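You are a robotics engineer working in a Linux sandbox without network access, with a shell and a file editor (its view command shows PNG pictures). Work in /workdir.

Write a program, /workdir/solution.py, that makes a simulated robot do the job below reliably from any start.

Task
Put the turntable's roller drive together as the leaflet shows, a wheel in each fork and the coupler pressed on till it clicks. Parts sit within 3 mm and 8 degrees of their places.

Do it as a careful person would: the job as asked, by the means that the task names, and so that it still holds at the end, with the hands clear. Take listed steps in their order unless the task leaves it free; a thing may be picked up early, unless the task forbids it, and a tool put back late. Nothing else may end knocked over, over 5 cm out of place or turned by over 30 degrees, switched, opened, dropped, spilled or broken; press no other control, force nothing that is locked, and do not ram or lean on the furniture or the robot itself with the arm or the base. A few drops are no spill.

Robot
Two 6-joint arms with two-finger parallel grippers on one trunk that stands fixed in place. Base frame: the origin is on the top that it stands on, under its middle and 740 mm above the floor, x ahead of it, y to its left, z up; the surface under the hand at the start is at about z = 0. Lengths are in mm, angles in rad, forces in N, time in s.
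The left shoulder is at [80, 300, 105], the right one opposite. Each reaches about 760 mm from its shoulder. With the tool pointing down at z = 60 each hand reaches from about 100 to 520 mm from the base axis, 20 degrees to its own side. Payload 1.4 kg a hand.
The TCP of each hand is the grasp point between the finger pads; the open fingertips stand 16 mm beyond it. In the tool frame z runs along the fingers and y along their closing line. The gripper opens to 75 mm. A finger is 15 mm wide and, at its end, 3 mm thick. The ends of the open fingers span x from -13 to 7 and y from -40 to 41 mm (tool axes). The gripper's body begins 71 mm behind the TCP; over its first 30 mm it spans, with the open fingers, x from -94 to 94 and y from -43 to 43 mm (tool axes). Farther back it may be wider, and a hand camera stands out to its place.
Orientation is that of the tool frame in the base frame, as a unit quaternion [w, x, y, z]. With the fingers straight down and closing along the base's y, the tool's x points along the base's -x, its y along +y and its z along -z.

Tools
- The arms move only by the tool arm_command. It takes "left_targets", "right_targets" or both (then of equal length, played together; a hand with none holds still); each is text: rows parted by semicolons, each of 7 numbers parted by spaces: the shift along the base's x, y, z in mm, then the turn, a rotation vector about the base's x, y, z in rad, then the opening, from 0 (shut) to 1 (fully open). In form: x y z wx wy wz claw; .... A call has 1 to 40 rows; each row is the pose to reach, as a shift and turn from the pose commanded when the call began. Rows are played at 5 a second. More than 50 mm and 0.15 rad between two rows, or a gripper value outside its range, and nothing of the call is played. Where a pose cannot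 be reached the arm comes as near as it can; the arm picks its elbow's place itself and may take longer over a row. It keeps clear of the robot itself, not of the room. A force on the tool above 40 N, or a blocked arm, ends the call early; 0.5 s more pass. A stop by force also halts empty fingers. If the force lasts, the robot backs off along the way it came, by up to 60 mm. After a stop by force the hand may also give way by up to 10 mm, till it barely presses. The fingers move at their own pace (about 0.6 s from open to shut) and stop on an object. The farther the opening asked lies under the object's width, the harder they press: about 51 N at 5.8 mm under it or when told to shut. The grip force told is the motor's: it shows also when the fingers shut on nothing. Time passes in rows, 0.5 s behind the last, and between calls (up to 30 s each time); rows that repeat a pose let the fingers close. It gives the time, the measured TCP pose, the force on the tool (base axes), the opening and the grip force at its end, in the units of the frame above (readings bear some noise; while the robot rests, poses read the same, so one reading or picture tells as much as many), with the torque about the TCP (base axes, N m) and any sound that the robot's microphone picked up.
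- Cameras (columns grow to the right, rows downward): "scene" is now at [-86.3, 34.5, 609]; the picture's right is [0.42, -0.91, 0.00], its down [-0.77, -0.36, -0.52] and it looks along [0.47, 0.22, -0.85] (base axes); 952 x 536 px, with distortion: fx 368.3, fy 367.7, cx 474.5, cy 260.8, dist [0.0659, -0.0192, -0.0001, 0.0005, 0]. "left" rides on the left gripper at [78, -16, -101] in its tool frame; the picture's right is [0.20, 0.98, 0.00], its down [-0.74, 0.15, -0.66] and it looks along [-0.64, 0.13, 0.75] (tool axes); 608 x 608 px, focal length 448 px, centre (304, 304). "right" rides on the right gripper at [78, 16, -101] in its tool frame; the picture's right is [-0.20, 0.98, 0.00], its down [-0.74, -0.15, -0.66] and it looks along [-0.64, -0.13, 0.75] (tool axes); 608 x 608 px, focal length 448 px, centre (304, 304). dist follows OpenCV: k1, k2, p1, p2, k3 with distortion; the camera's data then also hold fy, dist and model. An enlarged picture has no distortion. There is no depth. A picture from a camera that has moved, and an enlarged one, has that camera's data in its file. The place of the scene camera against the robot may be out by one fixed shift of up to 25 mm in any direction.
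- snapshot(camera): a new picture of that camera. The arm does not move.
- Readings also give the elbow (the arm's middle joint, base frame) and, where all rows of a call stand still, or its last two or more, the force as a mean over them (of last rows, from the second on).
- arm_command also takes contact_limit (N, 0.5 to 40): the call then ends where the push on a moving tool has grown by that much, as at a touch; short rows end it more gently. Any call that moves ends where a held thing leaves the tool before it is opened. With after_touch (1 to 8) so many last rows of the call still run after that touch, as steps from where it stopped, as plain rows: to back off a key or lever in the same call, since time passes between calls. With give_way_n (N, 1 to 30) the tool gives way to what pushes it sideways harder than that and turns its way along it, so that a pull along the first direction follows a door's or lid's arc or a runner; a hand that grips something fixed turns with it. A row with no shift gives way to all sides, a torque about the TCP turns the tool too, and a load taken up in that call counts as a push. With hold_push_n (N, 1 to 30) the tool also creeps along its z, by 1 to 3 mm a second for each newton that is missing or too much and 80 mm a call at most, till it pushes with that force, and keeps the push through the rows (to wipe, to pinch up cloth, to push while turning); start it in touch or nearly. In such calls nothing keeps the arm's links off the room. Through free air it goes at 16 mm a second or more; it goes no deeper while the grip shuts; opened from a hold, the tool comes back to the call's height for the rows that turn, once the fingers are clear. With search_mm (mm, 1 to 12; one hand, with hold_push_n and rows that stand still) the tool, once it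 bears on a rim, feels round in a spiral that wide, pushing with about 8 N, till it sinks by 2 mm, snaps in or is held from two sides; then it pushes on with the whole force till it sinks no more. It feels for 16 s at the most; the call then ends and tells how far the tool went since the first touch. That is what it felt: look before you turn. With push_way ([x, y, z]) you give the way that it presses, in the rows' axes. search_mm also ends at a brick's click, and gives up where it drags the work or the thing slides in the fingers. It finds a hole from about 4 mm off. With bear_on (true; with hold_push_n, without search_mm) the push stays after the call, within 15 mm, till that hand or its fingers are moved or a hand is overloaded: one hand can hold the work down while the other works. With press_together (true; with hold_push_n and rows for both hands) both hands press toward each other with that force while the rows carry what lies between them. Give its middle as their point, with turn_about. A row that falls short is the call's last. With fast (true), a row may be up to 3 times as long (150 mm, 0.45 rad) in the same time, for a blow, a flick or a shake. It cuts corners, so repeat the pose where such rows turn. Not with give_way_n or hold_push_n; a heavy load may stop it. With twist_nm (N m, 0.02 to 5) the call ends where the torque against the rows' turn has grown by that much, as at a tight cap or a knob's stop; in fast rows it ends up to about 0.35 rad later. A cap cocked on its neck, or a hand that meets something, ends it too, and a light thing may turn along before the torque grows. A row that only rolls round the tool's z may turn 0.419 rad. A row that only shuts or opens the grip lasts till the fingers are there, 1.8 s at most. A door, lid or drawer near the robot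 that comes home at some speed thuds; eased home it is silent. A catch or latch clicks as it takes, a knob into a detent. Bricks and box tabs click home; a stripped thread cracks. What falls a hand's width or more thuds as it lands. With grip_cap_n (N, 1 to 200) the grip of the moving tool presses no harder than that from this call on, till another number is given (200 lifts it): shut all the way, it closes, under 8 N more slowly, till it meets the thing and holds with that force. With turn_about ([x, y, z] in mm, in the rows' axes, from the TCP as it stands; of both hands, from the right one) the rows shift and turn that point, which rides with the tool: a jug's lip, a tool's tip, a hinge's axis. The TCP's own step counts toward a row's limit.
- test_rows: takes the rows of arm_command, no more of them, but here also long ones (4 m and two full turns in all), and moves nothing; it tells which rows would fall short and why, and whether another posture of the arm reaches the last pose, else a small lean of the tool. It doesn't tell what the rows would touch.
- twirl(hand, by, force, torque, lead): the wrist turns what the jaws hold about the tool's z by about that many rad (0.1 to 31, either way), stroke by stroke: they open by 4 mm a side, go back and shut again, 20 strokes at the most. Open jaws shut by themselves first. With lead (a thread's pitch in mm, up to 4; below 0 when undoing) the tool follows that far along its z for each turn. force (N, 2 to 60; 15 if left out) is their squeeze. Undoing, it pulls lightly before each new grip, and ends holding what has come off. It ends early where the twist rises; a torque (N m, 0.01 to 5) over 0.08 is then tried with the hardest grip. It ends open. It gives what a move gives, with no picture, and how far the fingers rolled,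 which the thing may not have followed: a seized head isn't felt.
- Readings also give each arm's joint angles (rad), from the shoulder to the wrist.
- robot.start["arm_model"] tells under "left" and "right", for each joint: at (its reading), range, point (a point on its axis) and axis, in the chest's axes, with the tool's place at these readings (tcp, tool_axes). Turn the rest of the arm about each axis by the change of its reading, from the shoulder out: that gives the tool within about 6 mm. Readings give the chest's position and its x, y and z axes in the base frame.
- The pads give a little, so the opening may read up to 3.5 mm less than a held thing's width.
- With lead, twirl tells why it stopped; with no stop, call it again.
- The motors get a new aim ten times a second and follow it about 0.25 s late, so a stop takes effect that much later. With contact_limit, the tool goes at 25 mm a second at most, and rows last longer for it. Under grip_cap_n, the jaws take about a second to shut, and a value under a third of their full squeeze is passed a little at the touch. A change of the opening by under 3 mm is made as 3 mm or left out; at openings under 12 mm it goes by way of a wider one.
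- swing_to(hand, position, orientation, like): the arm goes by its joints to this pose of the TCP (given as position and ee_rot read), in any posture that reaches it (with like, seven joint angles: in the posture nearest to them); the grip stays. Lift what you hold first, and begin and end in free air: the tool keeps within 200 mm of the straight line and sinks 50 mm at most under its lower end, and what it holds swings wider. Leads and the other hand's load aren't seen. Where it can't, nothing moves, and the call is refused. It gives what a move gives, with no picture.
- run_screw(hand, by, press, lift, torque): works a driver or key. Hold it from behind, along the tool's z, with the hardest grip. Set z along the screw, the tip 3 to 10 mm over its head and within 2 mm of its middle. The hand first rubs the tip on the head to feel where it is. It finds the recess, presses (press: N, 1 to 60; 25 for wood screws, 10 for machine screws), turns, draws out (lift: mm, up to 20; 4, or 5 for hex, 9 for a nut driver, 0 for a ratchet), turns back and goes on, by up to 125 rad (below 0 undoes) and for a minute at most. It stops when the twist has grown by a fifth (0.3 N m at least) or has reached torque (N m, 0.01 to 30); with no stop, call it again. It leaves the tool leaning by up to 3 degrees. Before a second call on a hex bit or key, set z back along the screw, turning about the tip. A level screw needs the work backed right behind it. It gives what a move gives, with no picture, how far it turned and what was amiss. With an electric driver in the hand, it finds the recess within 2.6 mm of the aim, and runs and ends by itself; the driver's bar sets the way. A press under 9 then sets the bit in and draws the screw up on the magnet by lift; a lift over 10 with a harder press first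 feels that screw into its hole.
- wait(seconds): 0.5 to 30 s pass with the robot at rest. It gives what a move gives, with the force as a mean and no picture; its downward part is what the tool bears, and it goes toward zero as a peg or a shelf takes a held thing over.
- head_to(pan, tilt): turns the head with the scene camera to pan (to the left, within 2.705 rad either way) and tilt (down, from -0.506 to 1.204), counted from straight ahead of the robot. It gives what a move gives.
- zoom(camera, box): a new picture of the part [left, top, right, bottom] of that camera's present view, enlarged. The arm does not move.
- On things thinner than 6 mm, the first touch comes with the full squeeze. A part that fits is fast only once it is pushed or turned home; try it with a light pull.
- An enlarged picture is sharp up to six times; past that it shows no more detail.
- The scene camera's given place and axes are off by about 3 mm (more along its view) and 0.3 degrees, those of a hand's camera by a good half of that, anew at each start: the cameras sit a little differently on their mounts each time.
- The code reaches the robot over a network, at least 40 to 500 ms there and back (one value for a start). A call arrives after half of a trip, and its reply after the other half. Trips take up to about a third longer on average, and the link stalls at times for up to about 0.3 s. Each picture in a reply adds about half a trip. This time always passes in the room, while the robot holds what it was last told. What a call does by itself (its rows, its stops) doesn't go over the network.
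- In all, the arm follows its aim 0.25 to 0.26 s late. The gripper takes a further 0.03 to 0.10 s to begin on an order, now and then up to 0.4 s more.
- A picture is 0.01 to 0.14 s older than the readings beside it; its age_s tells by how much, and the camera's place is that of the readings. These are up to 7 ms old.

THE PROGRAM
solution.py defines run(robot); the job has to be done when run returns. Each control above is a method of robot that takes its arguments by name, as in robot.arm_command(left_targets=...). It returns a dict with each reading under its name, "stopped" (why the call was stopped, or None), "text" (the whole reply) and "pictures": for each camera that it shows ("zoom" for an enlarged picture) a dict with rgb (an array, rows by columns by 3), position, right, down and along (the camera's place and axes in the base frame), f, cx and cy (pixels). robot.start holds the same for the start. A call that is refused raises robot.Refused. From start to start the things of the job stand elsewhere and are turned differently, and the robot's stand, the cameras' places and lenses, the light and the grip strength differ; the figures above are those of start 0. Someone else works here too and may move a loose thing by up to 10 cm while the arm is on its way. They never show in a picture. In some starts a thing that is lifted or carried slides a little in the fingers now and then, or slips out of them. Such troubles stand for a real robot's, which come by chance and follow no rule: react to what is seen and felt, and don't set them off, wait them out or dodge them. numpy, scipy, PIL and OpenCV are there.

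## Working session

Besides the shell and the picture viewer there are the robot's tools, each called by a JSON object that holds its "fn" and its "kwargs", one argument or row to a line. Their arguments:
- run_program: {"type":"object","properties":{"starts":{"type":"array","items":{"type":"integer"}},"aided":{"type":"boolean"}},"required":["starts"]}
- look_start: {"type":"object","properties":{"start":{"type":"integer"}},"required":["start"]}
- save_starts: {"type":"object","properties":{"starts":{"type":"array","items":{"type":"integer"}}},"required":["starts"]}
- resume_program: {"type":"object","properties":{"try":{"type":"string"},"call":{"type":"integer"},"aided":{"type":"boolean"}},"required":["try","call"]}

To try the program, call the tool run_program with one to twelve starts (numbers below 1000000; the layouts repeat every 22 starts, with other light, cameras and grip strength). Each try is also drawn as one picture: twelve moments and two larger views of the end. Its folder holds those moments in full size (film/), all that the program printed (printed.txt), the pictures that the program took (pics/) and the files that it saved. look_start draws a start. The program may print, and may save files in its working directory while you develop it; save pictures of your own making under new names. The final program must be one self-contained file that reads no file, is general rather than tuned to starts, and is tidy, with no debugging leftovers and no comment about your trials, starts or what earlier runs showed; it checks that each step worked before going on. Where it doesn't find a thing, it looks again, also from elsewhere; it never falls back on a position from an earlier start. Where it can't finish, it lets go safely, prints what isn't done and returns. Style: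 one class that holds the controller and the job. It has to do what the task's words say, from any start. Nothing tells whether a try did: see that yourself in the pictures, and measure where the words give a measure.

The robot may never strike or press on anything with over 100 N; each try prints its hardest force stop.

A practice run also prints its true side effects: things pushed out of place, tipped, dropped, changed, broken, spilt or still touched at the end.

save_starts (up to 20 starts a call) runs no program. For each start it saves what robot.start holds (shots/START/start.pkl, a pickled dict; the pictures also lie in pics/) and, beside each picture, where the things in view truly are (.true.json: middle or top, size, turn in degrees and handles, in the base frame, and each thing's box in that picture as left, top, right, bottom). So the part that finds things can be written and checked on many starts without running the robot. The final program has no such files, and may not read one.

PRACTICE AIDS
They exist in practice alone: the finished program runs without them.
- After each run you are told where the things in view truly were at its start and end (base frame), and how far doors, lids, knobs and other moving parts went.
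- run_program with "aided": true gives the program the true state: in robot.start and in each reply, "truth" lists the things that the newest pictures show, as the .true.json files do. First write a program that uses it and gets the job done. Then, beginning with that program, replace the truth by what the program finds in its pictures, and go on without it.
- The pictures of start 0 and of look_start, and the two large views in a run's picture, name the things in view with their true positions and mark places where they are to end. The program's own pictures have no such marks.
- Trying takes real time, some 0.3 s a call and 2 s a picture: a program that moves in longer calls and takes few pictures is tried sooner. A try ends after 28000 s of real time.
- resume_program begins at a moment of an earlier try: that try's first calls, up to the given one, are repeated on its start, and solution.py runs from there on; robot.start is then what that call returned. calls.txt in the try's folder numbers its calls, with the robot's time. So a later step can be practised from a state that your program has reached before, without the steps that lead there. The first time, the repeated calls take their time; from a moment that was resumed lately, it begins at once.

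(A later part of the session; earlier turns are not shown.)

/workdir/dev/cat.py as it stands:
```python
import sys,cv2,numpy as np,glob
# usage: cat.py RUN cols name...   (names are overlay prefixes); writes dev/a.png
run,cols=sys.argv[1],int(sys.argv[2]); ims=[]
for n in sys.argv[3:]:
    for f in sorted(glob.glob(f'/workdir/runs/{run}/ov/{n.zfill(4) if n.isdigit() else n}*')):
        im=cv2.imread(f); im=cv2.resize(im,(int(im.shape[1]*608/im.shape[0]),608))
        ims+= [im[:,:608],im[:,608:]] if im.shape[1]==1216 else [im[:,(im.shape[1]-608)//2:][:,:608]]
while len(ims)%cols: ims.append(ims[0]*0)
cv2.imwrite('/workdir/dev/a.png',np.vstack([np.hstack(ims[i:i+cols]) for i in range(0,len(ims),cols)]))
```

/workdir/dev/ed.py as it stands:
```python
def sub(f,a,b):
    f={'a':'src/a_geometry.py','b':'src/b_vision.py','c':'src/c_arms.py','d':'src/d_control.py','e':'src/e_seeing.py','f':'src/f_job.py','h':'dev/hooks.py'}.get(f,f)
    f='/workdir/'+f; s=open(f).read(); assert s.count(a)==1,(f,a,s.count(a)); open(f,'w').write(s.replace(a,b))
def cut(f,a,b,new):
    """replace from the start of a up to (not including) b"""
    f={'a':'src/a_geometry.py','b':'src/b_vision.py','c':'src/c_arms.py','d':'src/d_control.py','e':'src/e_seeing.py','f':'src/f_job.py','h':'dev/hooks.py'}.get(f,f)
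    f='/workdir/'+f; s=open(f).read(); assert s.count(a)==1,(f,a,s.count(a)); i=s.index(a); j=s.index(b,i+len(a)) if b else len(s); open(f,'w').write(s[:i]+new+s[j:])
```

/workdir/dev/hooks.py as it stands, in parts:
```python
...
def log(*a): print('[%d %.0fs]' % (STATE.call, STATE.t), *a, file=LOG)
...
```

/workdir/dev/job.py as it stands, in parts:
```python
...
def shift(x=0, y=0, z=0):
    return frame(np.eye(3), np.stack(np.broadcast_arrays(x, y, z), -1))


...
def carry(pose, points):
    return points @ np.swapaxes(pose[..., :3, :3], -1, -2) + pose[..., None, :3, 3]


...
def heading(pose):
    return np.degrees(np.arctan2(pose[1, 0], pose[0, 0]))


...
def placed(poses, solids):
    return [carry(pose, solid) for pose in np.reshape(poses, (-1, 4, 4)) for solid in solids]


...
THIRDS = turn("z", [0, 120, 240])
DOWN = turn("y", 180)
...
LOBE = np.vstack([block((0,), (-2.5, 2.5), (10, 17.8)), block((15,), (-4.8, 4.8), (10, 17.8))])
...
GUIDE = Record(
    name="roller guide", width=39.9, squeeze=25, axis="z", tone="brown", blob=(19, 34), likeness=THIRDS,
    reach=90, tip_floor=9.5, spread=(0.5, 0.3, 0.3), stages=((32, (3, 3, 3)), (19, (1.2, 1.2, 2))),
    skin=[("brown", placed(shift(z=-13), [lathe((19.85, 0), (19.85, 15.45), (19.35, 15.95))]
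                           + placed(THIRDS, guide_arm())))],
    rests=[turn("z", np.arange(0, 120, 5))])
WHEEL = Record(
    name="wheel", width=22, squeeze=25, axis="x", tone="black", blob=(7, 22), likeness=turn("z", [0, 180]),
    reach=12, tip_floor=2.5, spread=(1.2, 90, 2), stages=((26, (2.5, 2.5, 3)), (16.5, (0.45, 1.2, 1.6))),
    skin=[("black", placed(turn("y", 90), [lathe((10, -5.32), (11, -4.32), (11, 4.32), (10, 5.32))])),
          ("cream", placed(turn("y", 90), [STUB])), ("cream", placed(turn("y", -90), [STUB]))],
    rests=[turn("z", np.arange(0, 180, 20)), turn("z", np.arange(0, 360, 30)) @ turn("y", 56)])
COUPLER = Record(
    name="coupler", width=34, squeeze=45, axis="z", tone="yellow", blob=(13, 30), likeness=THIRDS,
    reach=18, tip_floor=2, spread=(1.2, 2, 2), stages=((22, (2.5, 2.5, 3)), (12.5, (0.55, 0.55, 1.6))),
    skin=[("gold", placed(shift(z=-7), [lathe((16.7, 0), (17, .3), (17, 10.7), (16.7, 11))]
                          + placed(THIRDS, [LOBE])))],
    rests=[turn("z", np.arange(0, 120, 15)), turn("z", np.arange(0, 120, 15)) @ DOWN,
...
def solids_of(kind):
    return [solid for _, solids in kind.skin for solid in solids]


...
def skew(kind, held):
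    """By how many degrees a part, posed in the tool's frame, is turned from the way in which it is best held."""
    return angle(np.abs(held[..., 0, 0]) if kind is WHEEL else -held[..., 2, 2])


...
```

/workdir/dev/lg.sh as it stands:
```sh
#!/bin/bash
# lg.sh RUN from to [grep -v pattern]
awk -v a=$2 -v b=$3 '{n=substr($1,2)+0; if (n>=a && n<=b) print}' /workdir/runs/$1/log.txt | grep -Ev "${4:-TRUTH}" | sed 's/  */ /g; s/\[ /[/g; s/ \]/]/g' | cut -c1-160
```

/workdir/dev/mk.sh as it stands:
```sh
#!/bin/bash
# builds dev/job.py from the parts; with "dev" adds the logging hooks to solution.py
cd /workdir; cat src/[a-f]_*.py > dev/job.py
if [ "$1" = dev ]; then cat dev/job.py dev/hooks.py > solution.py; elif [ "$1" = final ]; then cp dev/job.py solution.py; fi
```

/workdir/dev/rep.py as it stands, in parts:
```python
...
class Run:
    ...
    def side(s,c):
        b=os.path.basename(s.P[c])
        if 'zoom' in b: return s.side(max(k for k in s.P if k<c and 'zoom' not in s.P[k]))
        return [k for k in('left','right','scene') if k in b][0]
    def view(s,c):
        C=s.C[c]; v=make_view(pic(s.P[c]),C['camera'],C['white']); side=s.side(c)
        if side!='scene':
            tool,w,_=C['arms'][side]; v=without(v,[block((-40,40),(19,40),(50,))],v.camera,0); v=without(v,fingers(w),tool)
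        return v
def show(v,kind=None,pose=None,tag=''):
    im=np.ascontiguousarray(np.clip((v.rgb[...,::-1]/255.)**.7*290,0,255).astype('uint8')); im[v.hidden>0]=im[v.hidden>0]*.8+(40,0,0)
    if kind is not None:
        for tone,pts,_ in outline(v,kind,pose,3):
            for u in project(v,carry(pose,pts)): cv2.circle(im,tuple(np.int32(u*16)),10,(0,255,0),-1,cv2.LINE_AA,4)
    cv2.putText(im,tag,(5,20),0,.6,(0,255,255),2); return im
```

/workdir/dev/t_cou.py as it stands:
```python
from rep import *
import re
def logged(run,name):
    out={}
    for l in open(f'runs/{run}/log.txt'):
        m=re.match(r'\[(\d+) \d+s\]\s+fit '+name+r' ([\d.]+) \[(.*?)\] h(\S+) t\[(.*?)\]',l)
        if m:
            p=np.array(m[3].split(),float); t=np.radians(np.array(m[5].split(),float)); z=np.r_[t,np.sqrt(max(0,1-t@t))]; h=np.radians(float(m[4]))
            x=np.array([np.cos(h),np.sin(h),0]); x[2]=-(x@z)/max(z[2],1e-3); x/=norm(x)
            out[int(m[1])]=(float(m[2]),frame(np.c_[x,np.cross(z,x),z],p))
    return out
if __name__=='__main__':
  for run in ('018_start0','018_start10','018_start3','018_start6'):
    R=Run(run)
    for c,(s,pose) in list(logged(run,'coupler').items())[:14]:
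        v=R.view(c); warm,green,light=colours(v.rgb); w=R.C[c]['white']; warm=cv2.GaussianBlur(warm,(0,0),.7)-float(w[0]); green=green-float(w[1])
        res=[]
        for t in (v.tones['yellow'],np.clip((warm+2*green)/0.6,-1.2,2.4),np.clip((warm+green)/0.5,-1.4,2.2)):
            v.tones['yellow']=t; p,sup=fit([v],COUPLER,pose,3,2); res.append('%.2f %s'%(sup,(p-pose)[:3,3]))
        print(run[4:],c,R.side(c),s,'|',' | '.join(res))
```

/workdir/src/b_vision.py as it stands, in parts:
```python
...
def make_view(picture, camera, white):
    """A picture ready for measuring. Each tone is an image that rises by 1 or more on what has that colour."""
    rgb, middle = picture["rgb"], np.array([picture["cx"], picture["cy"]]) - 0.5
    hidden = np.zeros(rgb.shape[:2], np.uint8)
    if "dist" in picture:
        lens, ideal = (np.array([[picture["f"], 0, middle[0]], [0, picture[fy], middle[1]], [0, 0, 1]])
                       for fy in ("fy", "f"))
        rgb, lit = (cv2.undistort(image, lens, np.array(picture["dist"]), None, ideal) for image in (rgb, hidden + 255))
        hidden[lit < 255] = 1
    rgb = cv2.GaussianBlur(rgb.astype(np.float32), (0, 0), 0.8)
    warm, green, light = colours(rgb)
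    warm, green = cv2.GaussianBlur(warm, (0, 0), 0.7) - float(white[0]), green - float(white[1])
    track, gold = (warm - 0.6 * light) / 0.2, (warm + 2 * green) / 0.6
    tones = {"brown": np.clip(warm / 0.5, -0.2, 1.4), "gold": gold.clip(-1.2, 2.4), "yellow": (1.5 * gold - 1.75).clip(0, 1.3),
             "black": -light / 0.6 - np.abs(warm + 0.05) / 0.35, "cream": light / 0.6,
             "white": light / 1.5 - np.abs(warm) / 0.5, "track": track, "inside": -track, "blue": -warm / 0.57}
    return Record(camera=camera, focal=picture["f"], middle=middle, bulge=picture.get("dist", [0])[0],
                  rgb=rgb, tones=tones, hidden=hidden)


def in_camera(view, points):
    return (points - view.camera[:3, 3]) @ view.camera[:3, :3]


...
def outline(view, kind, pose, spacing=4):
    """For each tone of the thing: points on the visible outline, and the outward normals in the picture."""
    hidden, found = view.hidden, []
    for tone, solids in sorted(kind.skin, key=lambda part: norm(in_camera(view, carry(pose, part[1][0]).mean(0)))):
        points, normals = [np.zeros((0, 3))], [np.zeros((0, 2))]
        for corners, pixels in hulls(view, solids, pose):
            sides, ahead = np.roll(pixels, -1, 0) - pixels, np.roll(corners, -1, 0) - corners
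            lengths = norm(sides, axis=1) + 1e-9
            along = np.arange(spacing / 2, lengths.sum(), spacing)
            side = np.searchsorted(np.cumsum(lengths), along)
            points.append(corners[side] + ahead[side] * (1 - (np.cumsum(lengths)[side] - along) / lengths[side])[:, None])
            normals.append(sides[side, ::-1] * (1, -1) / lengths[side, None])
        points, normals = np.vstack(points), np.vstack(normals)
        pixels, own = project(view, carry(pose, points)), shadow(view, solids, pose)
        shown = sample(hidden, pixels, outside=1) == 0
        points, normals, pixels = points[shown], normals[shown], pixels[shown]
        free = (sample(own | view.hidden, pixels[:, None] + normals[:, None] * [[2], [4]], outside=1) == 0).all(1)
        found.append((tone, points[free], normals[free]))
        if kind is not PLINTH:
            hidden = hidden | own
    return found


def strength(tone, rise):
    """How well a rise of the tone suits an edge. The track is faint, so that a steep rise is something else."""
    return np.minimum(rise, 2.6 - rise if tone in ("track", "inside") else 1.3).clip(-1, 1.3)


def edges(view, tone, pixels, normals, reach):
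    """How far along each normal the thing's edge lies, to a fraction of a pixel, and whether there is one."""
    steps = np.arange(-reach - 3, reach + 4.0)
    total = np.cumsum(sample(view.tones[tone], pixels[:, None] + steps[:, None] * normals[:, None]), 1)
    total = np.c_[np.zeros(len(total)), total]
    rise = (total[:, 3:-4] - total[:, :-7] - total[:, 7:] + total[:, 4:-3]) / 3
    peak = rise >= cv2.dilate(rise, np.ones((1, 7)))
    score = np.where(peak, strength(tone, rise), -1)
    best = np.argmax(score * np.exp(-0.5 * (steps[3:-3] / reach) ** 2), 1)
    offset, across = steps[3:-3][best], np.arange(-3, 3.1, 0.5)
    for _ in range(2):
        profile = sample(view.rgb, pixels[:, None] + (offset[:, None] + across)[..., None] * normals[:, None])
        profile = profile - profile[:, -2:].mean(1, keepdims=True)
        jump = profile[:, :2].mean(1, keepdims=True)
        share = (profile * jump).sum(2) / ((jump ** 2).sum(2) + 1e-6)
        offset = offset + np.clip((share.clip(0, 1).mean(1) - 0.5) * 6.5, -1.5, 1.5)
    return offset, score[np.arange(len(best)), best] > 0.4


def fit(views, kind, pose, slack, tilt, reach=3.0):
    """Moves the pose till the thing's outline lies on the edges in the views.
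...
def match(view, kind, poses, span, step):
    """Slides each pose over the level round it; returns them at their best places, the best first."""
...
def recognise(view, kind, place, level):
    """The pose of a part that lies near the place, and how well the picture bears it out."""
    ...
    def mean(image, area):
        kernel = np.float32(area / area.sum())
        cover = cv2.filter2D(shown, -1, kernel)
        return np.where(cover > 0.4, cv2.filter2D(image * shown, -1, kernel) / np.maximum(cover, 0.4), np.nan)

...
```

```bash
cd /workdir && . dev/env && python - <<'E'
from ed import *
sub('b','''"cream": light / 0.6,
''','''"cream": light / 0.6, "dark": (warm - light) / 0.7,
''')
E
dev/mk.sh dev; cat > dev/t_chk.py <<'E'
from t_cou import *
FORKS=THIRDS@shift(79.95,0,-2)
def checks(run):
    out=[]; pend=None
    for l in open(f'runs/{run}/log.txt'):
        m=re.match(r'\[(\d+) \d+s\] check wheel (\d)',l)
        if m: out.append((int(m[1]),int(m[2])))
    return out
if __name__=='__main__':
  for run in sorted(os.path.basename(d) for d in glob.glob('runs/020_*')):
    R=Run(run); G=logged(run,'roller guide'); row=[]
    for c,n in checks(run):
        if c+2 not in R.P or c+1 not in G: continue
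        v=R.view(c+1); z=R.view(c+2); C=R.C[c+2]; v.camera=z.camera.copy(); 
        v=R.view(c+1); corr=C['arms'][R.side(c+1)][0]@inv(R.C[c+1]['arms'][R.side(c+1)][0]); v.camera=corr@v.camera
        g=C['plinth']@C['guide']
        have=list(range(3 if len(row)>2 else n+1))
        K=Record(skin=[('dark',solids_of(GUIDE)+placed(FORKS[have],WHEEL.skin[0][1]))])
        p,s=fit([v],K,g,(1.5,1.5,.001),(.001,.001,3),reach=4); d=inv(g)@p
        seat=p@FORKS[n]; r=[]
        for dz in (0,-4):
            w,ws=fit([z],WHEEL,seat@shift(z=dz),(.5,.2,3),(.01,3,2),reach=3); o=inv(seat@shift(z=dz))@w
            r.append('%.2f %s sk%.1f'%(ws,o[:3,3].round(1),skew(WHEEL,DOWN@o)))
        row.append(1); print(run[9:],c,n,'brown %.2f dark %.2f'%(G[c+1][0],s),d[:2,3].round(1),'h%.1f'%heading(d),'|',' | '.join(r))
E
python dev/t_chk.py | sed 's/  */ /g; s/\[ /[/g; s/ \]/]/g'
```

```text
0 109 0 brown 0.69 dark 0.96 [0. -0.] h0.0 | 0.71 [0.5 0.5 -0.8] sk0.6 | 0.69 [0.5 0.5 3.2] sk0.6
0 149 1 brown 0.62 dark 0.74 [-0. 0.] h0.0 | 0.64 [-1.2 0.3 -1.4] sk0.2 | 0.63 [-1.2 0.3 2.5] sk0.2
0 188 2 brown 0.56 dark 0.94 [0. 0.] h0.0 | 0.61 [0.1 0.3 -0.9] sk0.8 | 0.61 [0.2 0.3 3.] sk0.7
0 231 0 brown 0.70 dark 0.93 [-0. -0.] h-0.0 | 0.66 [0.2 -0.4 -0.6] sk0.5 | 0.66 [0.2 -0.4 3.3] sk0.5
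0 234 1 brown 0.46 dark 0.69 [-0.1 0.] h-0.0 | 0.66 [-0.4 -0.9 -1.] sk0.4 | 0.69 [-0.4 -0.9 3.] sk0.4
0 237 2 brown 0.54 dark 0.92 [0.1 0.] h-0.1 | 0.60 [0.1 0.3 -0.7] sk0.8 | 0.60 [0.1 0.3 3.3] sk0.8
1 93 0 brown 0.75 dark 0.87 [0.1 0.] h-0.0 | 0.58 [-0. 0. -1.3] sk0.9 | 0.57 [-0. 0. 2.7] sk0.9
1 136 1 brown 0.69 dark 0.81 [-0. 0.] h-0.0 | 0.62 [-0.1 -0.2 -1.4] sk0.6 | 0.60 [-0.1 -0.2 2.7] sk0.5
11 101 0 brown 0.69 dark 0.88 [0.1 0.1] h-0.1 | 0.66 [0.4 -0.3 -0.4] sk1.0 | 0.66 [0.4 -0.3 3.6] sk1.0
11 138 1 brown 0.59 dark 0.73 [-0. 0.1] h0.0 | 0.57 [-0.9 -0.3 -1.2] sk1.9 | 0.61 [-0.9 -0.3 2.8] sk2.0
11 181 2 brown 0.52 dark 0.76 [0.1 -0.] h-0.1 | 0.64 [0.4 -0.5 -0.7] sk0.6 | 0.64 [0.4 -0.5 3.2] sk0.6
11 229 0 brown 0.64 dark 0.80 [-0. 0.] h-0.0 | 0.65 [-0.7 -0.5 0.1] sk0.2 | 0.64 [-0.7 -0.5 4.1] sk0.2
11 232 1 brown 0.53 dark 0.65 [-0. 0.1] h-0.0 | 0.60 [-0.3 -0.3 -0.7] sk0.1 | 0.62 [-0.3 -0.3 3.4] sk0.1
11 235 2 brown 0.55 dark 0.82 [-0.1 -0.1] h0.1 | 0.66 [0.3 -0.6 -0.8] sk0.3 | 0.66 [0.3 -0.6 3.1] sk0.3
12 160 0 brown 0.72 dark 0.96 [0.1 0.] h-0.0 | 0.67 [0.3 0.2 -0.4] sk0.7 | 0.68 [0.3 0.2 3.6] sk0.7
12 198 1 brown 0.71 dark 0.85 [0. 0.] h0.0 | 0.74 [0.4 -0.3 -0.5] sk0.3 | 0.74 [0.4 -0.3 3.5] sk0.4
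12 232 2 brown 0.75 dark 0.93 [-0. -0.] h0.0 | 0.71 [-0.2 0.1 -1.1] sk0.5 | 0.70 [-0.2 0.1 2.9] sk0.5
12 283 0 brown 0.76 dark 0.94 [-0. -0.] h-0.0 | 0.63 [-0.7 -0.5 0.2] sk1.1 | 0.63 [-0.7 -0.4 4.1] sk0.9
12 286 1 brown 0.66 dark 0.74 [0. 0.] h0.0 | 0.69 [0.2 -0.4 -0.5] sk0.4 | 0.69 [0.2 -0.4 3.4] sk0.4
12 289 2 brown 0.66 dark 0.79 [-0. -0.] h0.0 | 0.68 [-0.4 0.1 -1.6] sk0.3 | 0.66 [-0.3 0.1 2.8] sk0.3
13 112 0 brown 0.73 dark 0.91 [-0. 0.] h-0.0 | 0.65 [-0.3 -0.3 -0.4] sk0.5 | 0.65 [-0.3 -0.3 3.6] sk0.5
13 150 1 brown 0.68 dark 0.80 [-0. 0.] h-0.0 | 0.69 [0.3 -0.1 -0.5] sk1.1 | 0.69 [0.3 -0.1 3.5] sk1.2
13 188 2 brown 0.67 dark 0.86 [-0.1 -0.] h0.0 | 0.72 [0.1 0.3 -0.1] sk0.5 | 0.71 [0. 0.3 3.9] sk0.5
13 243 0 brown 0.69 dark 0.96 [-0.1 -0.] h0.0 | 0.67 [-0.5 -0.5 0.1] sk0.9 | 0.67 [-0.4 -0.5 4.1] sk0.9
13 246 1 brown 0.65 dark 0.76 [0. 0.] h0.0 | 0.71 [-0.5 0.4 -0.5] sk0.4 | 0.71 [-0.5 0.4 3.5] sk0.4
13 249 2 brown 0.65 dark 0.80 [0. -0.] h-0.0 | 0.78 [-0. 0.2 -0.3] sk0.6 | 0.78 [-0. 0.2 3.7] sk0.6
14 95 0 brown 0.70 dark 0.93 [-0. 0.] h-0.0 | 0.69 [-0. 0. -0.5] sk1.1 | 0.70 [-0. 0. 3.5] sk1.1
14 177 1 brown 0.55 dark 0.74 [-0. 0.1] h0.0 | 0.62 [0. -0.3 -1.1] sk0.4 | 0.62 [0. -0.3 2.9] sk0.4
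14 235 2 brown 0.53 dark 0.84 [0. -0.] h-0.1 | 0.63 [0.8 -0.4 -0.7] sk0.5 | 0.62 [0.8 -0.4 3.3] sk0.7
2 89 0 brown 0.68 dark 0.91 [0. -0.1] h0.1 | 0.63 [-0. -0.5 -1.] sk0.6 | 0.63 [-0. -0.5 3.] sk0.5
2 152 1 brown 0.57 dark 0.86 [0. 0.] h0.0 | 0.70 [-1.1 0.5 -1.2] sk0.6 | 0.70 [-1.1 0.5 2.8] sk0.6
2 199 2 brown 0.71 dark 0.93 [0. 0.] h-0.1 | 0.64 [0.2 0.4 -1.1] sk0.5 | 0.65 [0.2 0.4 2.9] sk0.4
4 110 0 brown 0.69 dark 0.94 [0. 0.] h-0.0 | 0.69 [0.1 -0.3 -0.3] sk0.7 | 0.69 [0.1 -0.3 3.7] sk0.7
4 154 1 brown 0.67 dark 0.78 [-0. 0.1] h0.0 | 0.65 [-0.6 0.1 -1.1] sk3.7 | 0.63 [-0.7 0.1 2.8] sk3.4
4 191 2 brown 0.41 dark 0.76 [0.9 -0.3] h2.2 | 0.55 [-0.1 0.1 0.] sk3.8 | 0.53 [0.4 0. 3.2] sk2.9
5 119 0 brown 0.72 dark 0.89 [0. 0.1] h-0.1 | 0.70 [-0.3 -0.3 -0.1] sk0.8 | 0.71 [-0.3 -0.3 3.9] sk0.8
5 203 1 brown 0.62 dark 0.72 [0. 0.1] h0.0 | 0.54 [-0.9 -0. -2.] sk0.2 | 0.60 [-0.7 -0.1 2.2] sk0.1
5 242 2 brown 0.76 dark 0.91 [0.1 0.] h-0.0 | 0.78 [-0.9 -0.1 -0.9] sk0.3 | 0.78 [-1. -0.1 3.1] sk0.3
5 284 0 brown 0.71 dark 0.88 [0.1 0.2] h-0.2 | 0.76 [0.2 0.1 -0.1] sk1.1 | 0.76 [0.2 0.1 3.9] sk1.1
5 287 1 brown 0.57 dark 0.63 [0. -0.] h-0.0 | 0.58 [-0.3 -0.5 -1.3] sk0.2 | 0.57 [-0.3 -0.5 2.6] sk0.3
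5 290 2 brown 0.68 dark 0.78 [-0. -0.] h-0.0 | 0.82 [-1. -0.1 -0.8] sk0.3 | 0.83 [-1. -0.1 3.2] sk0.3
7 96 0 brown 0.71 dark 0.98 [0.1 0.] h-0.0 | 0.71 [0.6 -0.1 -0.7] sk0.3 | 0.71 [0.6 -0.1 3.3] sk0.3
7 135 1 brown 0.62 dark 0.68 [-0. -0.] h0.0 | 0.68 [-1.4 0.3 -1.6] sk2.4 | 0.68 [-1.4 0.3 2.4] sk2.4
8 124 0 brown 0.65 dark 0.74 [0.1 0.2] h-0.2 | 0.68 [0.5 -0.3 -0.] sk0.5 | 0.69 [0.5 -0.3 4.] sk0.5
8 160 1 brown 0.61 dark 0.76 [-0. 0.1] h0.0 | 0.62 [-0.2 -0.1 -0.6] sk0.3 | 0.62 [-0.2 -0.1 3.4] sk0.3
8 195 2 brown 0.55 dark 0.84 [0.1 0.] h-0.0 | 0.62 [0.2 0.3 -0.9] sk0.7 | 0.63 [0.2 0.3 3.1] sk0.7
9 106 0 brown 0.67 dark 0.90 [0. -0.] h0.0 | 0.72 [0.5 0.1 -0.6] sk1.2 | 0.73 [0.6 0.1 3.4] sk1.0
9 157 1 brown 0.64 dark 0.73 [-0. 0.1] h0.0 | 0.62 [0.1 0.4 -0.9] sk0.6 | 0.64 [0.1 0.4 3.2] sk0.5
9 194 2 brown 0.62 dark 0.86 [0.1 0.] h-0.0 | 0.68 [0.1 -0.2 -0.] sk0.5 | 0.68 [0. -0.2 4.] sk0.5
9 242 0 brown 0.72 dark 0.83 [0. 0.1] h-0.0 | 0.62 [0.2 0.3 -0.7] sk0.5 | 0.63 [0.3 0.3 3.2] sk0.6
9 245 1 brown 0.54 dark 0.61 [-0. 0.1] h-0.0 | 0.65 [-0.3 -0.5 -1.] sk0.1 | 0.65 [-0.3 -0.5 3.] sk0.1
9 248 2 brown 0.68 dark 0.80 [0. -0.] h-0.0 | 0.75 [0.1 -0.2 -0.3] sk0.5 | 0.74 [0.1 -0.2 3.7] sk0.5
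```

```bash
cd /workdir && . dev/env && dev/lg.sh 020_start14 237 290 'held|bias|fit plinth|follow|TRUTH|grip|withdraw|fetch|find|park' | cut -c1-140 | head -50; dev/lg.sh 020_start2 222 246 'bias|fit plinth|follow|TRUTH|withdraw|fetch|find|park' | cut -c1-140;  python dev/cat.py 020_start14 3 255 268 279 290 311 253
```

```text
[237 370s] fit wheel 0.65 [297.91 130.11 44.57] h-127.0 t[1.13 -0.42] moved [-0.91 -0.29 -0.47] [0.39 1.07 0.28]
[237 370s] SEATED wheel 2 guide h-2.1
[240 373s] fit coupler 0.62 [221.46 -213.35 3.85] h21.4 t[-1.85 1.03] moved [-0.74 0.84 1.01] [-1.13 -1.79 6.39]
[240 373s] fit coupler 0.63 [221.24 -213.17 4.31] h22.0 t[-1.73 0.79] moved [-3.17 2.72 5.62] [-0.9 -1.68 6.99]
[240 373s] fit coupler 0.65 [221.03 -213. 4.73] h22.4 t[-1.76 0.51] moved [1.03 -0.5 -2.27] [-0.63 -1.72 7.37]
[240 373s] fit coupler 0.66 [220.8 -212.86 5.13] h22.0 t[-1.09 1.04] moved [0.8 -0.36 -1.87] [-0.96 -1.17 -8.]
[240 373s] grasps left cost 55.7
[240 373s] grasps right cost 1.2
[240 373s] pick left coupler 
[241 376s] grasps left cost 55.7
[241 376s] plan left lean 15 q [1.11 1.04 0.55 1.45 1.33 1.85]
[245 389s] fit coupler 0.73 [210.78 -214.23 12.54] h50.4 t[-1.53 -2.02] moved [-0.45 -0.53 0.71] [1.95 -1.62 5.44]
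[245 389s] fit coupler 0.75 [210.82 -214.16 9.63] h-104.2 t[1.18 1.72] moved [0.34 1.04 -6.] [1.71 -1.19 0.74]
[245 389s] grasps left cost 80.6
[246 389s] plan left lean 20 q [1.1 1.1 0.46 1.51 1.23 1.81]
[246 389s] descend left 
[247 389s] fit coupler 0.73 [211.49 -214.48 8.76] h57.3 t[-3.19 -6.58] moved [0.08 0.29 -0.45] [4.14 -2.2 7.03]
[247 389s] AIM [5.62 -6.44 48.83] [-2.85 -3.5 -5.59]
[249 398s] ease l err [-0.84 0.69 -1.74] dq [-1. -4. 15. -8. -4. 3.] trim [-1. -2. 0. -2. -2. 2.] F [1.3, -2.7, 0.1]
[250 398s] fit coupler 0.65 [210.41 -215.56 12.02] h55.2 t[0.03 0.96] moved [-1.07 -0.77 2.97] [-7.4 3.35 -2.03]
[250 398s] AIM [5.39 0.32 16.36] [7.51 -3. 2.19]
[252 400s] fit coupler 0.65 [212.76 -214.53 8.53] h60.3 t[-2.14 -4.81] moved [2.54 0.43 -0.77] [5.36 -2.47 4.96]
[252 400s] AIM [7.32 1.94 18.66] [-5.02 2.62 -4.65]
[254 407s] ease l err [-2.58 0.82 -3.59] dq [-1. 7. -0. 4. 3. 3.] trim [-1. -0. -7. 2. 0. 0.] F [0.5, 0.0, -0.3]
[255 407s] fit coupler 0.51 [211.65 -214.45 6.9] h63.5 t[-2.56 -9.6] moved [-1.15 0.33 -1.73] [4.78 -0.84 3.51]
[255 407s] !! TROUBLE in descend the coupler is no longer where it was seen
[258 410s] fit coupler 0.71 [211.52 -215.07 7.09] h-1.3 t[-1.79 -6.8] moved [-0.23 -0.32 0.09] [6.83 -1.72 -1.24]
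[258 410s] fit coupler 0.74 [211.5 -215.07 7.1] h-4.9 t[-1.44 -7.01] moved [0.05 0.78 -4.77] [7.08 -1.14 -4.85]
[258 410s] fit coupler 0.75 [211.51 -215.13 7.22] h-2.3 t[-1.8 -6.99] moved [-0.54 -1.48 5.09] [7.04 -1.67 -2.25]
[258 410s] fit coupler 0.83 [211.5 -215.32 4.89] h178.6 t[1.03 2.14] moved [0.2 -0.17 -1.04] [2.15 -1. -1.42]
[258 410s] fit coupler 0.83 [211.51 -215.31 4.87] h178.6 t[1.07 2.17] moved [-0.09 -0.52 3.8] [2.18 -1.04 -1.39]
[258 410s] fit coupler 0.84 [211.51 -215.31 4.86] h179.7 t[1. 2.18] moved [0.51 0.94 -5.94] [2.18 -1. -0.29]
[258 410s] grasps left cost 1059.4
[258 410s] grasps right cost inf
[258 410s] pick left coupler 
[259 413s] grasps left cost 1059.4
[259 413s] plan left lean 43 q [1.18 0.65 1.29 0.61 1.09 -0.6]
[263 425s] fit coupler 0.80 [213.4 -219.31 11.94] h20.1 t[0.33 3.15] moved [-0.27 -0.16 -0.21] [-3.13 0.47 5.17]
[263 425s] grasps left cost 62.1
[264 425s] plan left lean 17 q [1.12 1.06 0.52 1.45 1.29 1.83]
[268 438s] fit coupler 0.56 [211.21 -213.91 6.22] h101.8 t[-4.04 -6.19] moved [0.21 0.09 -0.78] [6.33 -3.86 -3.46]
[268 438s] fit coupler 0.56 [211.24 -213.9 6.25] h2.9 t[-4.53 -6.04] moved [0.24 0.1 -0.75] [5.92 -4.71 3.19]
[268 438s] fit coupler 0.56 [211.26 -213.92 6.16] h-1.2 t[-4.58 -5.39] moved [-0.3 -2.07 8.84] [5.45 -4.54 -1.02]
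[268 438s] fit coupler 0.59 [211.4 -213.6 3.2] h-132.8 t[3.82 5.99] moved [0.49 0.82 -2.76] [5.93 -3.95 2.25]
[268 438s] !! TROUBLE in pick the coupler is no longer where it was seen
[271 441s] fit coupler 0.78 [211.11 -214.74 6.19] h55.6 t[-4.16 -5.02] moved [-0.52 -0.76 4.09] [5.19 -3.97 -4.42]
[271 441s] fit coupler 0.80 [210.97 -214.94 6.63] h73.2 t[-2.25 -1.54] moved [-0.66 -0.96 4.53] [1.58 -2.23 -1.84]
[271 441s] grasps left cost 87.6
[271 441s] grasps right cost inf
[271 441s] pick left coupler 
[222 342s] fit coupler 0.43 [90.09 -426.64 6.87] h68.2 t[6.91 5.21] moved [-0.16 -0.39 -0.13] [-5.65 6.6 -7.05]
[222 342s] fit coupler 0.65 [90.3 -425.9 7.69] h105.2 t[1.25 2.4] moved [0.3 1.68 5.51] [-2.4 1.25 0.21]
[222 342s] fit coupler 0.70 [90.26 -426.07 7.48] h90.5 t[0.69 0.41] moved [0.01 0.18 0.48] [-0.41 0.69 0.49]
[222 342s] fit coupler 0.70 [90.26 -426.08 7.47] h90.3 t[0.43 0.29] moved [0.26 1.49 5.28] [-0.29 0.44 0.3]
[222 342s] fit coupler 0.70 [90.26 -426.07 7.47] h91.1 t[0.52 0.41] moved [-0.24 3.57 10.1] [-0.41 0.52 1.05]
[222 342s] fit coupler 0.77 [90.24 -426.1 4.46] h-178.9 t[-0.3 0.1] moved [0.24 -0.03 -1.52] [0.1 0.3 1.06]
[222 342s] fit coupler 0.78 [90.24 -426.11 4.42] h178.8 t[-0.36 0.24] moved [-0.01 2.6 8.06] [0.23 0.36 -1.2]
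[222 342s] fit coupler 0.79 [90.25 -426.08 4.51] h-132.9 t[-0.24 -0.1] moved [0.25 -0.01 -1.48] [-0.09 0.24 2.13]
[222 342s] grasps right cost 1141.1
[223 342s] plan right lean 37 q [-1.39 0.3 2.02 1.47 1.54 0.05]
[226 346s] fit coupler 1.00 [89.23 -424.45 8.16] h59.6 t[1.15 2.39] moved [-0.27 -0.45 1.16] [-2.39 1.14 -0.41]
[226 346s] grasps right cost 78.3
[227 346s] plan right lean 20 q [-1.35 0.01 2.17 1.33 1.58 0.06]
[230 350s] fit coupler 0.68 [89.48 -425.29 7.04] h94.0 t[0.99 6.92] moved [-0.02 0.21 0.04] [-6.91 1.23 3.93]
[230 350s] fit coupler 0.75 [89.47 -425.12 7.34] h93.4 t[1.5 2.51] moved [0.35 1.35 5.23] [-2.46 1.57 3.36]
[230 350s] fit coupler 0.80 [89.52 -425.04 7.62] h56.6 t[0.39 1.56] moved [0.4 1.43 5.51] [-1.57 0.34 -3.38]
[230 350s] grasps right cost 52.4
[231 350s] plan right lean 14 q [-1.38 -0.12 2.23 1.27 1.56 0.08]
[231 350s] descend right 
[232 350s] fit coupler 0.71 [89.41 -425.22 7.11] h55.6 t[2.11 4.62] moved [-0.08 -0.26 -0.47] [-3.11 1.68 -0.98]
[232 350s] AIM [11.2 -2.46 51.09] [9.79 0.03 3.41]
[234 354s] fit coupler 0.75 [90.07 -426.85 7.86] h53.9 t[0.09 -0.08] moved [0.78 -2.06 0.48] [4.59 -2.05 -1.83]
[234 354s] AIM [7.17 -0.32 21.26] [-5.11 2.1 1.72]
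[236 356s] fit coupler 0.77 [90.57 -424.89 7.89] h45.9 t[0.07 -0.3] moved [0.53 1.78 0.21] [0.17 0. -8.01]
[236 356s] AIM [4.62 -0.44 21.41] [-0.08 0. 7.65]
[238 357s] fit coupler 0.73 [90.39 -424.65 7.52] h43.5 t[0.31 0.37] moved [-0.15 0.23 -0.18] [-0.69 0.24 -2.39]
[238 357s] AIM [6.66 0.21 21.43] [0.59 -0.01 2.37]
[240 359s] fit coupler 0.68 [89.93 -425.25 7.54] h46.4 t[0.07 0.1] moved [-0.44 -0.7 0.11] [0.25 -0.22 2.88]
[240 359s] AIM [0.78 0.04 -0.21] [-0.3 0.36 -3.14]
[241 361s] grip right 0 -> 32.7 42.4
[243 362s] fit coupler 0.72 [90.63 -422.9 49.97] h36.9 t[7.97 7.61] moved [0.61 0.59 0.87] [-8.38 7.54 -9.2]
[243 362s] held [0.44 0.53 11.22] [30.46 -3.6 -130.56] skew 24.3
[243 362s] set_down right
[245 364s] !! TROUBLE in set_down the right arm has no clear posture for its next step
[246 366s] set_down right
```

View /workdir/dev/a.png

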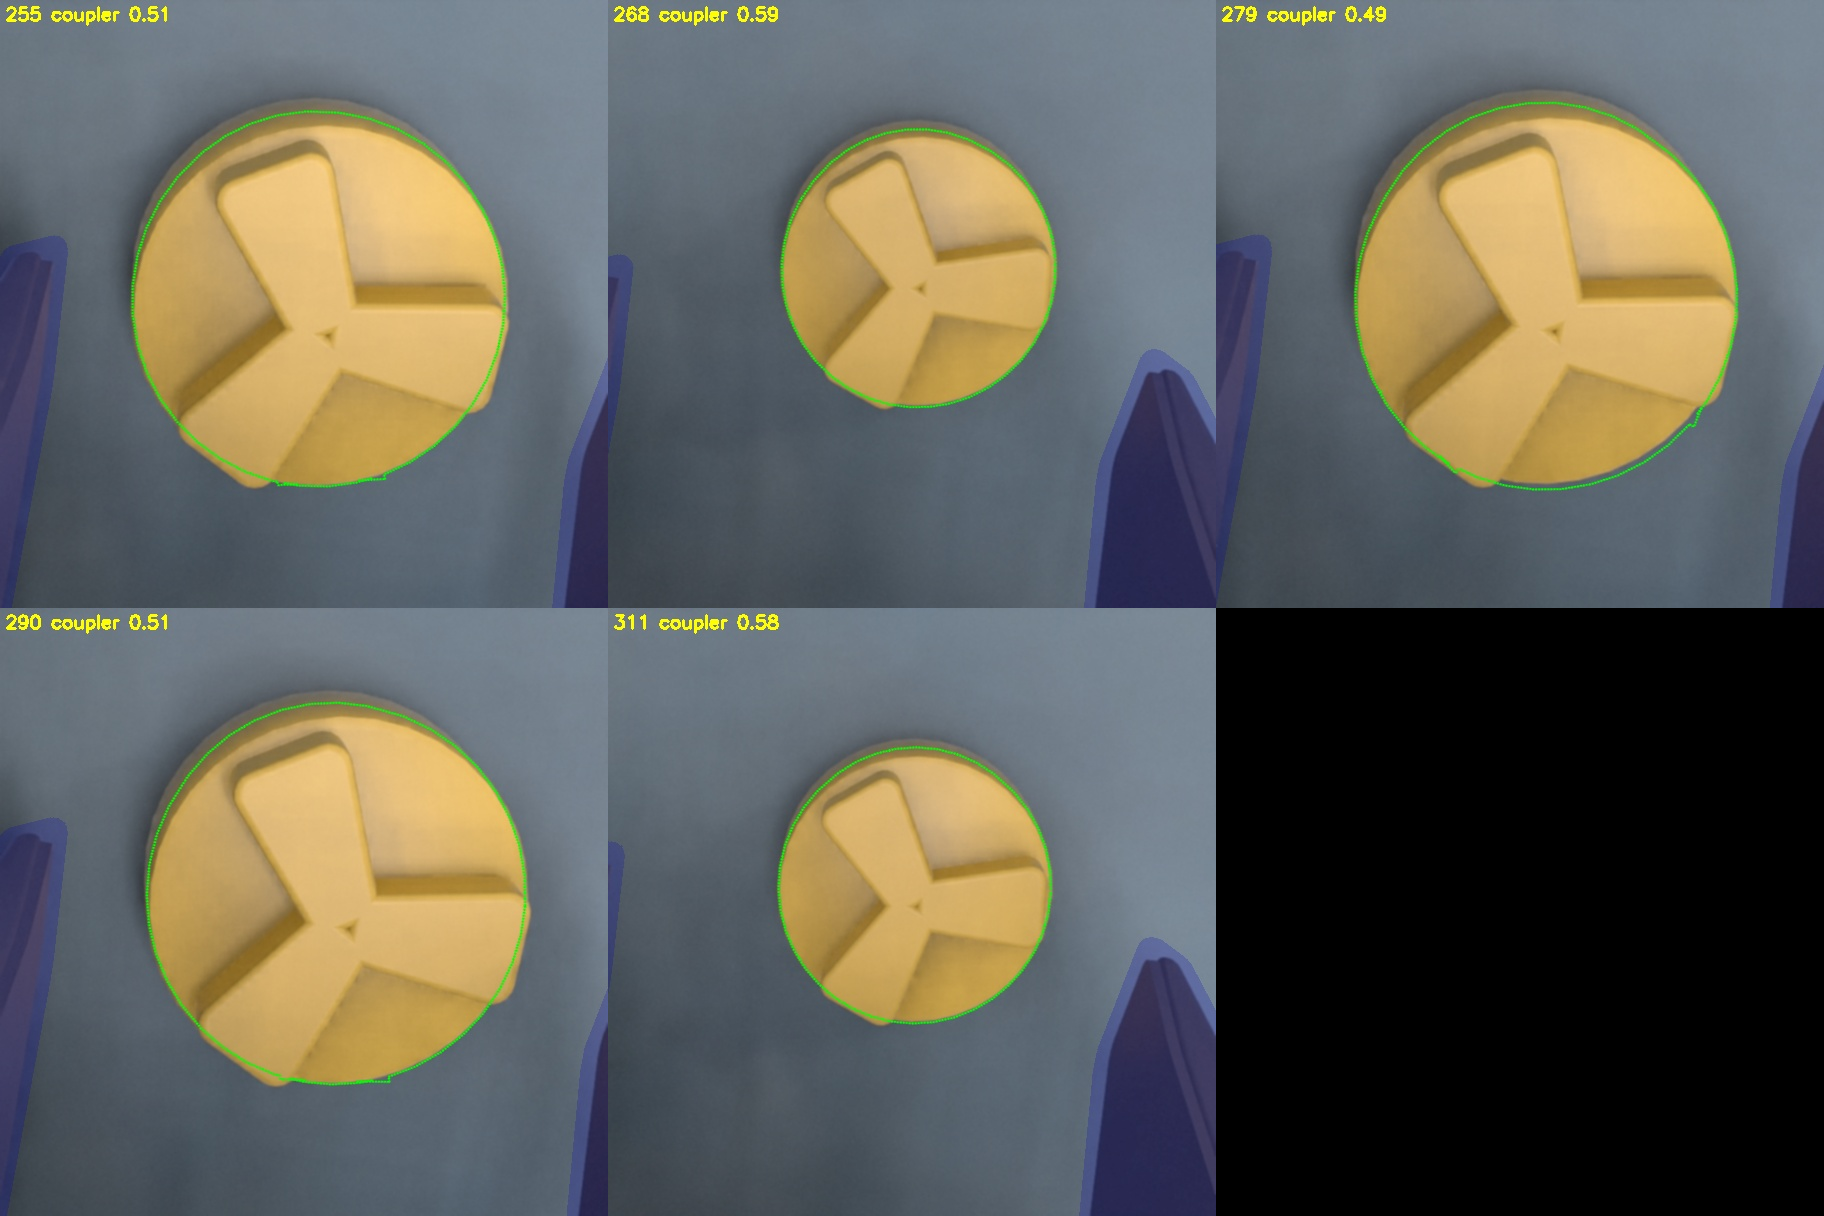

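```bash
cd /workdir && . dev/env && python - <<'E'
from ed import *
sub('a','''                          + placed(THIRDS, [LOBE])))],''','''                          + placed(THIRDS, [LOBE]))),
          ("relief", placed(shift(z=-7) @ THIRDS, [LOBE[1::2] * (0.98, 0.95, 1)]))],''')
sub('b','''"cream": light / 0.6, "dark": (warm - light) / 0.7,
''','''"cream": light / 0.6, "dark": (warm - light) / 0.7,
             "relief": (light + warm) / 0.12,
''')
sub('b','''key=lambda part: norm(in_camera(view, carry(pose, part[1][0]).mean(0)))):''','''key=lambda part: norm(in_camera(view, carry(pose, np.vstack(part[1])).mean(0)))):''')
sub('b','''    """How well a rise of the tone suits an edge. The track is faint, so that a steep rise is something else."""
''','''    """How well a rise of the tone suits an edge. The track is faint, so that a steep rise is something else."""
    rise = np.abs(rise) if tone == "relief" else rise
''')
sub('b','''    peak = rise >= cv2.dilate(rise, np.ones((1, 7)))
''','''    rise = np.abs(rise) if tone == "relief" else rise
    peak = rise >= cv2.dilate(rise, np.ones((1, 7)))
''')
E
dev/mk.sh dev; cat > dev/t_c3.py <<'E'
from t_cou import *
def truthyaw(run,c):
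    y=None
    for l in open(f'runs/{run}/log.txt'):
        m=re.match(r'\[(\d+) .*TRUTH.*cou\[(.*?)\](-?\d+)/(\d+)',l)
        if m and int(m[1])<=c+2: y=int(m[3])
    return y
ims=[]
for run,cs in (('018_start0',(194,198,201,206,222,243)),('020_start14',(240,245,247,255,258,268,279,290,311)),('020_start2',(222,226,230,232,236,240)),('018_start10',(244,248,254,268)),('018_start3',(210,214,220)),('018_start6',(213,220))):
    R=Run(run); L=logged(run,'coupler')
    for c in cs:
        s,p=L[c]; v=R.view(c)
        pose,sup=recognise(v,COUPLER,np.r_[p[:2,3],10],0); dy=(heading(pose)-truthyaw(run,c)+60)%120-60
        print(run,c,R.side(c),s,'%.2f'%sup,pose[:3,3],'dyaw %.0f'%dy,np.degrees(pose[:2,2]).round(1),pose[2,2].round(1))
        im=show(v,COUPLER,pose,'%d %.2f'%(c,sup)); ims.append(cv2.resize(im[:,(im.shape[1]-im.shape[0])//2:][:,:im.shape[0]],(300,300)))
cv2.imwrite('dev/a.png',np.vstack([np.hstack(ims[i:i+6]) for i in range(0,30,6)]))
E
python dev/t_c3.py | sed 's/  */ /g; s/\[ /[/g; s/ \]/]/g'
```

```text
018_start0 194 scene 0.88 0.88 [-13.26 126.16 -0.96] dyaw -56 [5.6 11.2] -1.0
018_start0 198 left 0.34 0.74 [-20.54 118.4 7.78] dyaw -52 [-1.8 0.] -1.0
018_start0 201 left 0.42 0.66 [-20.14 118.84 7.54] dyaw 57 [-2.5 0.3] -1.0
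018_start0 206 scene 0.5 0.53 [-10.12 122.2 -1.58] dyaw -40 [-2.1 3.] -1.0
018_start0 222 left 0.42 0.68 [-20.16 118.53 7.47] dyaw 57 [-2.3 0.4] -1.0
018_start0 243 left 0.49 0.68 [-20.2 118.78 7.29] dyaw -57 [-2.4 0.2] -1.0
020_start14 240 scene 0.66 0.55 [221.34 -213.3 3.98] dyaw -0 [-1.3 3.5] 1.0
020_start14 245 left 0.75 0.73 [210.99 -213.55 8.81] dyaw 51 [2.3 6.9] -1.0
020_start14 247 left 0.73 0.75 [211.7 -214.15 5.77] dyaw 21 [3.8 6.2] -1.0
020_start14 255 left 0.51 0.49 [211.64 -214.34 9.09] dyaw -1 [1.9 -5.9] 1.0
020_start14 258 left 0.84 0.85 [211.51 -215.31 4.86] dyaw -36 [1. 2.2] -1.0
020_start14 268 left 0.59 0.62 [211.36 -213.58 3.27] dyaw 50 [3.4 6.3] -1.0
020_start14 279 left 0.49 0.44 [209.2 -215.3 10.37] dyaw -4 [-1.1 -0.8] 1.0
020_start14 290 left 0.51 0.51 [209.97 -215.64 11.1] dyaw -1 [2.5 -5.4] 1.0
020_start14 311 left 0.58 0.53 [212.58 -212.68 2.03] dyaw -35 [2.7 6.5] -1.0
020_start2 222 right 0.79 0.78 [90.25 -426.09 4.49] dyaw 23 [-0.2 0.2] -1.0
020_start2 226 right 1.0 1.00 [89.17 -424.58 5.13] dyaw -9 [-1.1 -2.5] -1.0
020_start2 230 right 0.8 0.81 [89.31 -425.6 4.02] dyaw -24 [-2.3 -6.5] -1.0
020_start2 232 right 0.71 0.82 [89.49 -425.02 4.78] dyaw -23 [-0.2 -0.6] -1.0
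020_start2 236 right 0.77 0.85 [90.56 -424.89 4.85] dyaw 6 [0.1 0.9] -1.0
020_start2 240 right 0.68 0.73 [89.94 -425.27 4.55] dyaw -42 [0.1 -0.2] -1.0
018_start10 244 scene 0.86 0.75 [661.81 -407.79 3.1] dyaw 0 [-2.3 2.1] 1.0
018_start10 248 right 0.7 0.55 [654.15 -423.81 8.32] dyaw -1 [-2.7 0.1] 1.0
018_start10 254 right 0.58 0.58 [653.75 -421.99 6.93] dyaw -2 [-1.8 1.5] 1.0
018_start10 268 right 0.58 0.66 [652.66 -421.64 6.02] dyaw -2 [-0.5 0.4] 1.0
018_start3 210 scene 0.89 0.79 [286.87 -39.63 -1.61] dyaw -29 [2.6 0.4] -1.0
018_start3 214 left 0.72 0.85 [286.11 -43.22 4.23] dyaw 17 [0.6 -0.5] -1.0
018_start3 220 left 0.72 0.82 [286.18 -43.41 5.2] dyaw -7 [1.3 -0.2] -1.0
018_start6 213 right 0.78 0.76 [482.89 -287.76 3.63] dyaw -55 [-0.2 0.1] -1.0
018_start6 220 right 0.76 0.77 [483.99 -285.32 4.66] dyaw 47 [0.8 0.6] -1.0
```

```bash
cd /workdir && . dev/env && cat > dev/t_c4.py <<'E'
from t_cou import *
import job
job.COUPLER.rests=job.COUPLER.rests[:1]
ims=[]
for run,cs in (('018_start0',(198,)),('020_start14',(255,279)),('020_start2',(240,)),('018_start10',(268,)),('018_start3',(220,))):
    R=Run(run); L=logged(run,'coupler')
    for c in cs:
        s,p=L[c]; v=R.view(c)
        pose,sup=recognise(v,COUPLER,np.r_[p[:2,3],10],0)
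        im=show(v,COUPLER,pose,'%d %.2f'%(c,sup)); ims.append(im[54:554,54:554])
cv2.imwrite('dev/a.png',np.vstack([np.hstack(ims[i:i+3]) for i in range(0,6,3)]))
E
python dev/t_c4.py
```

```text
(no output)
```

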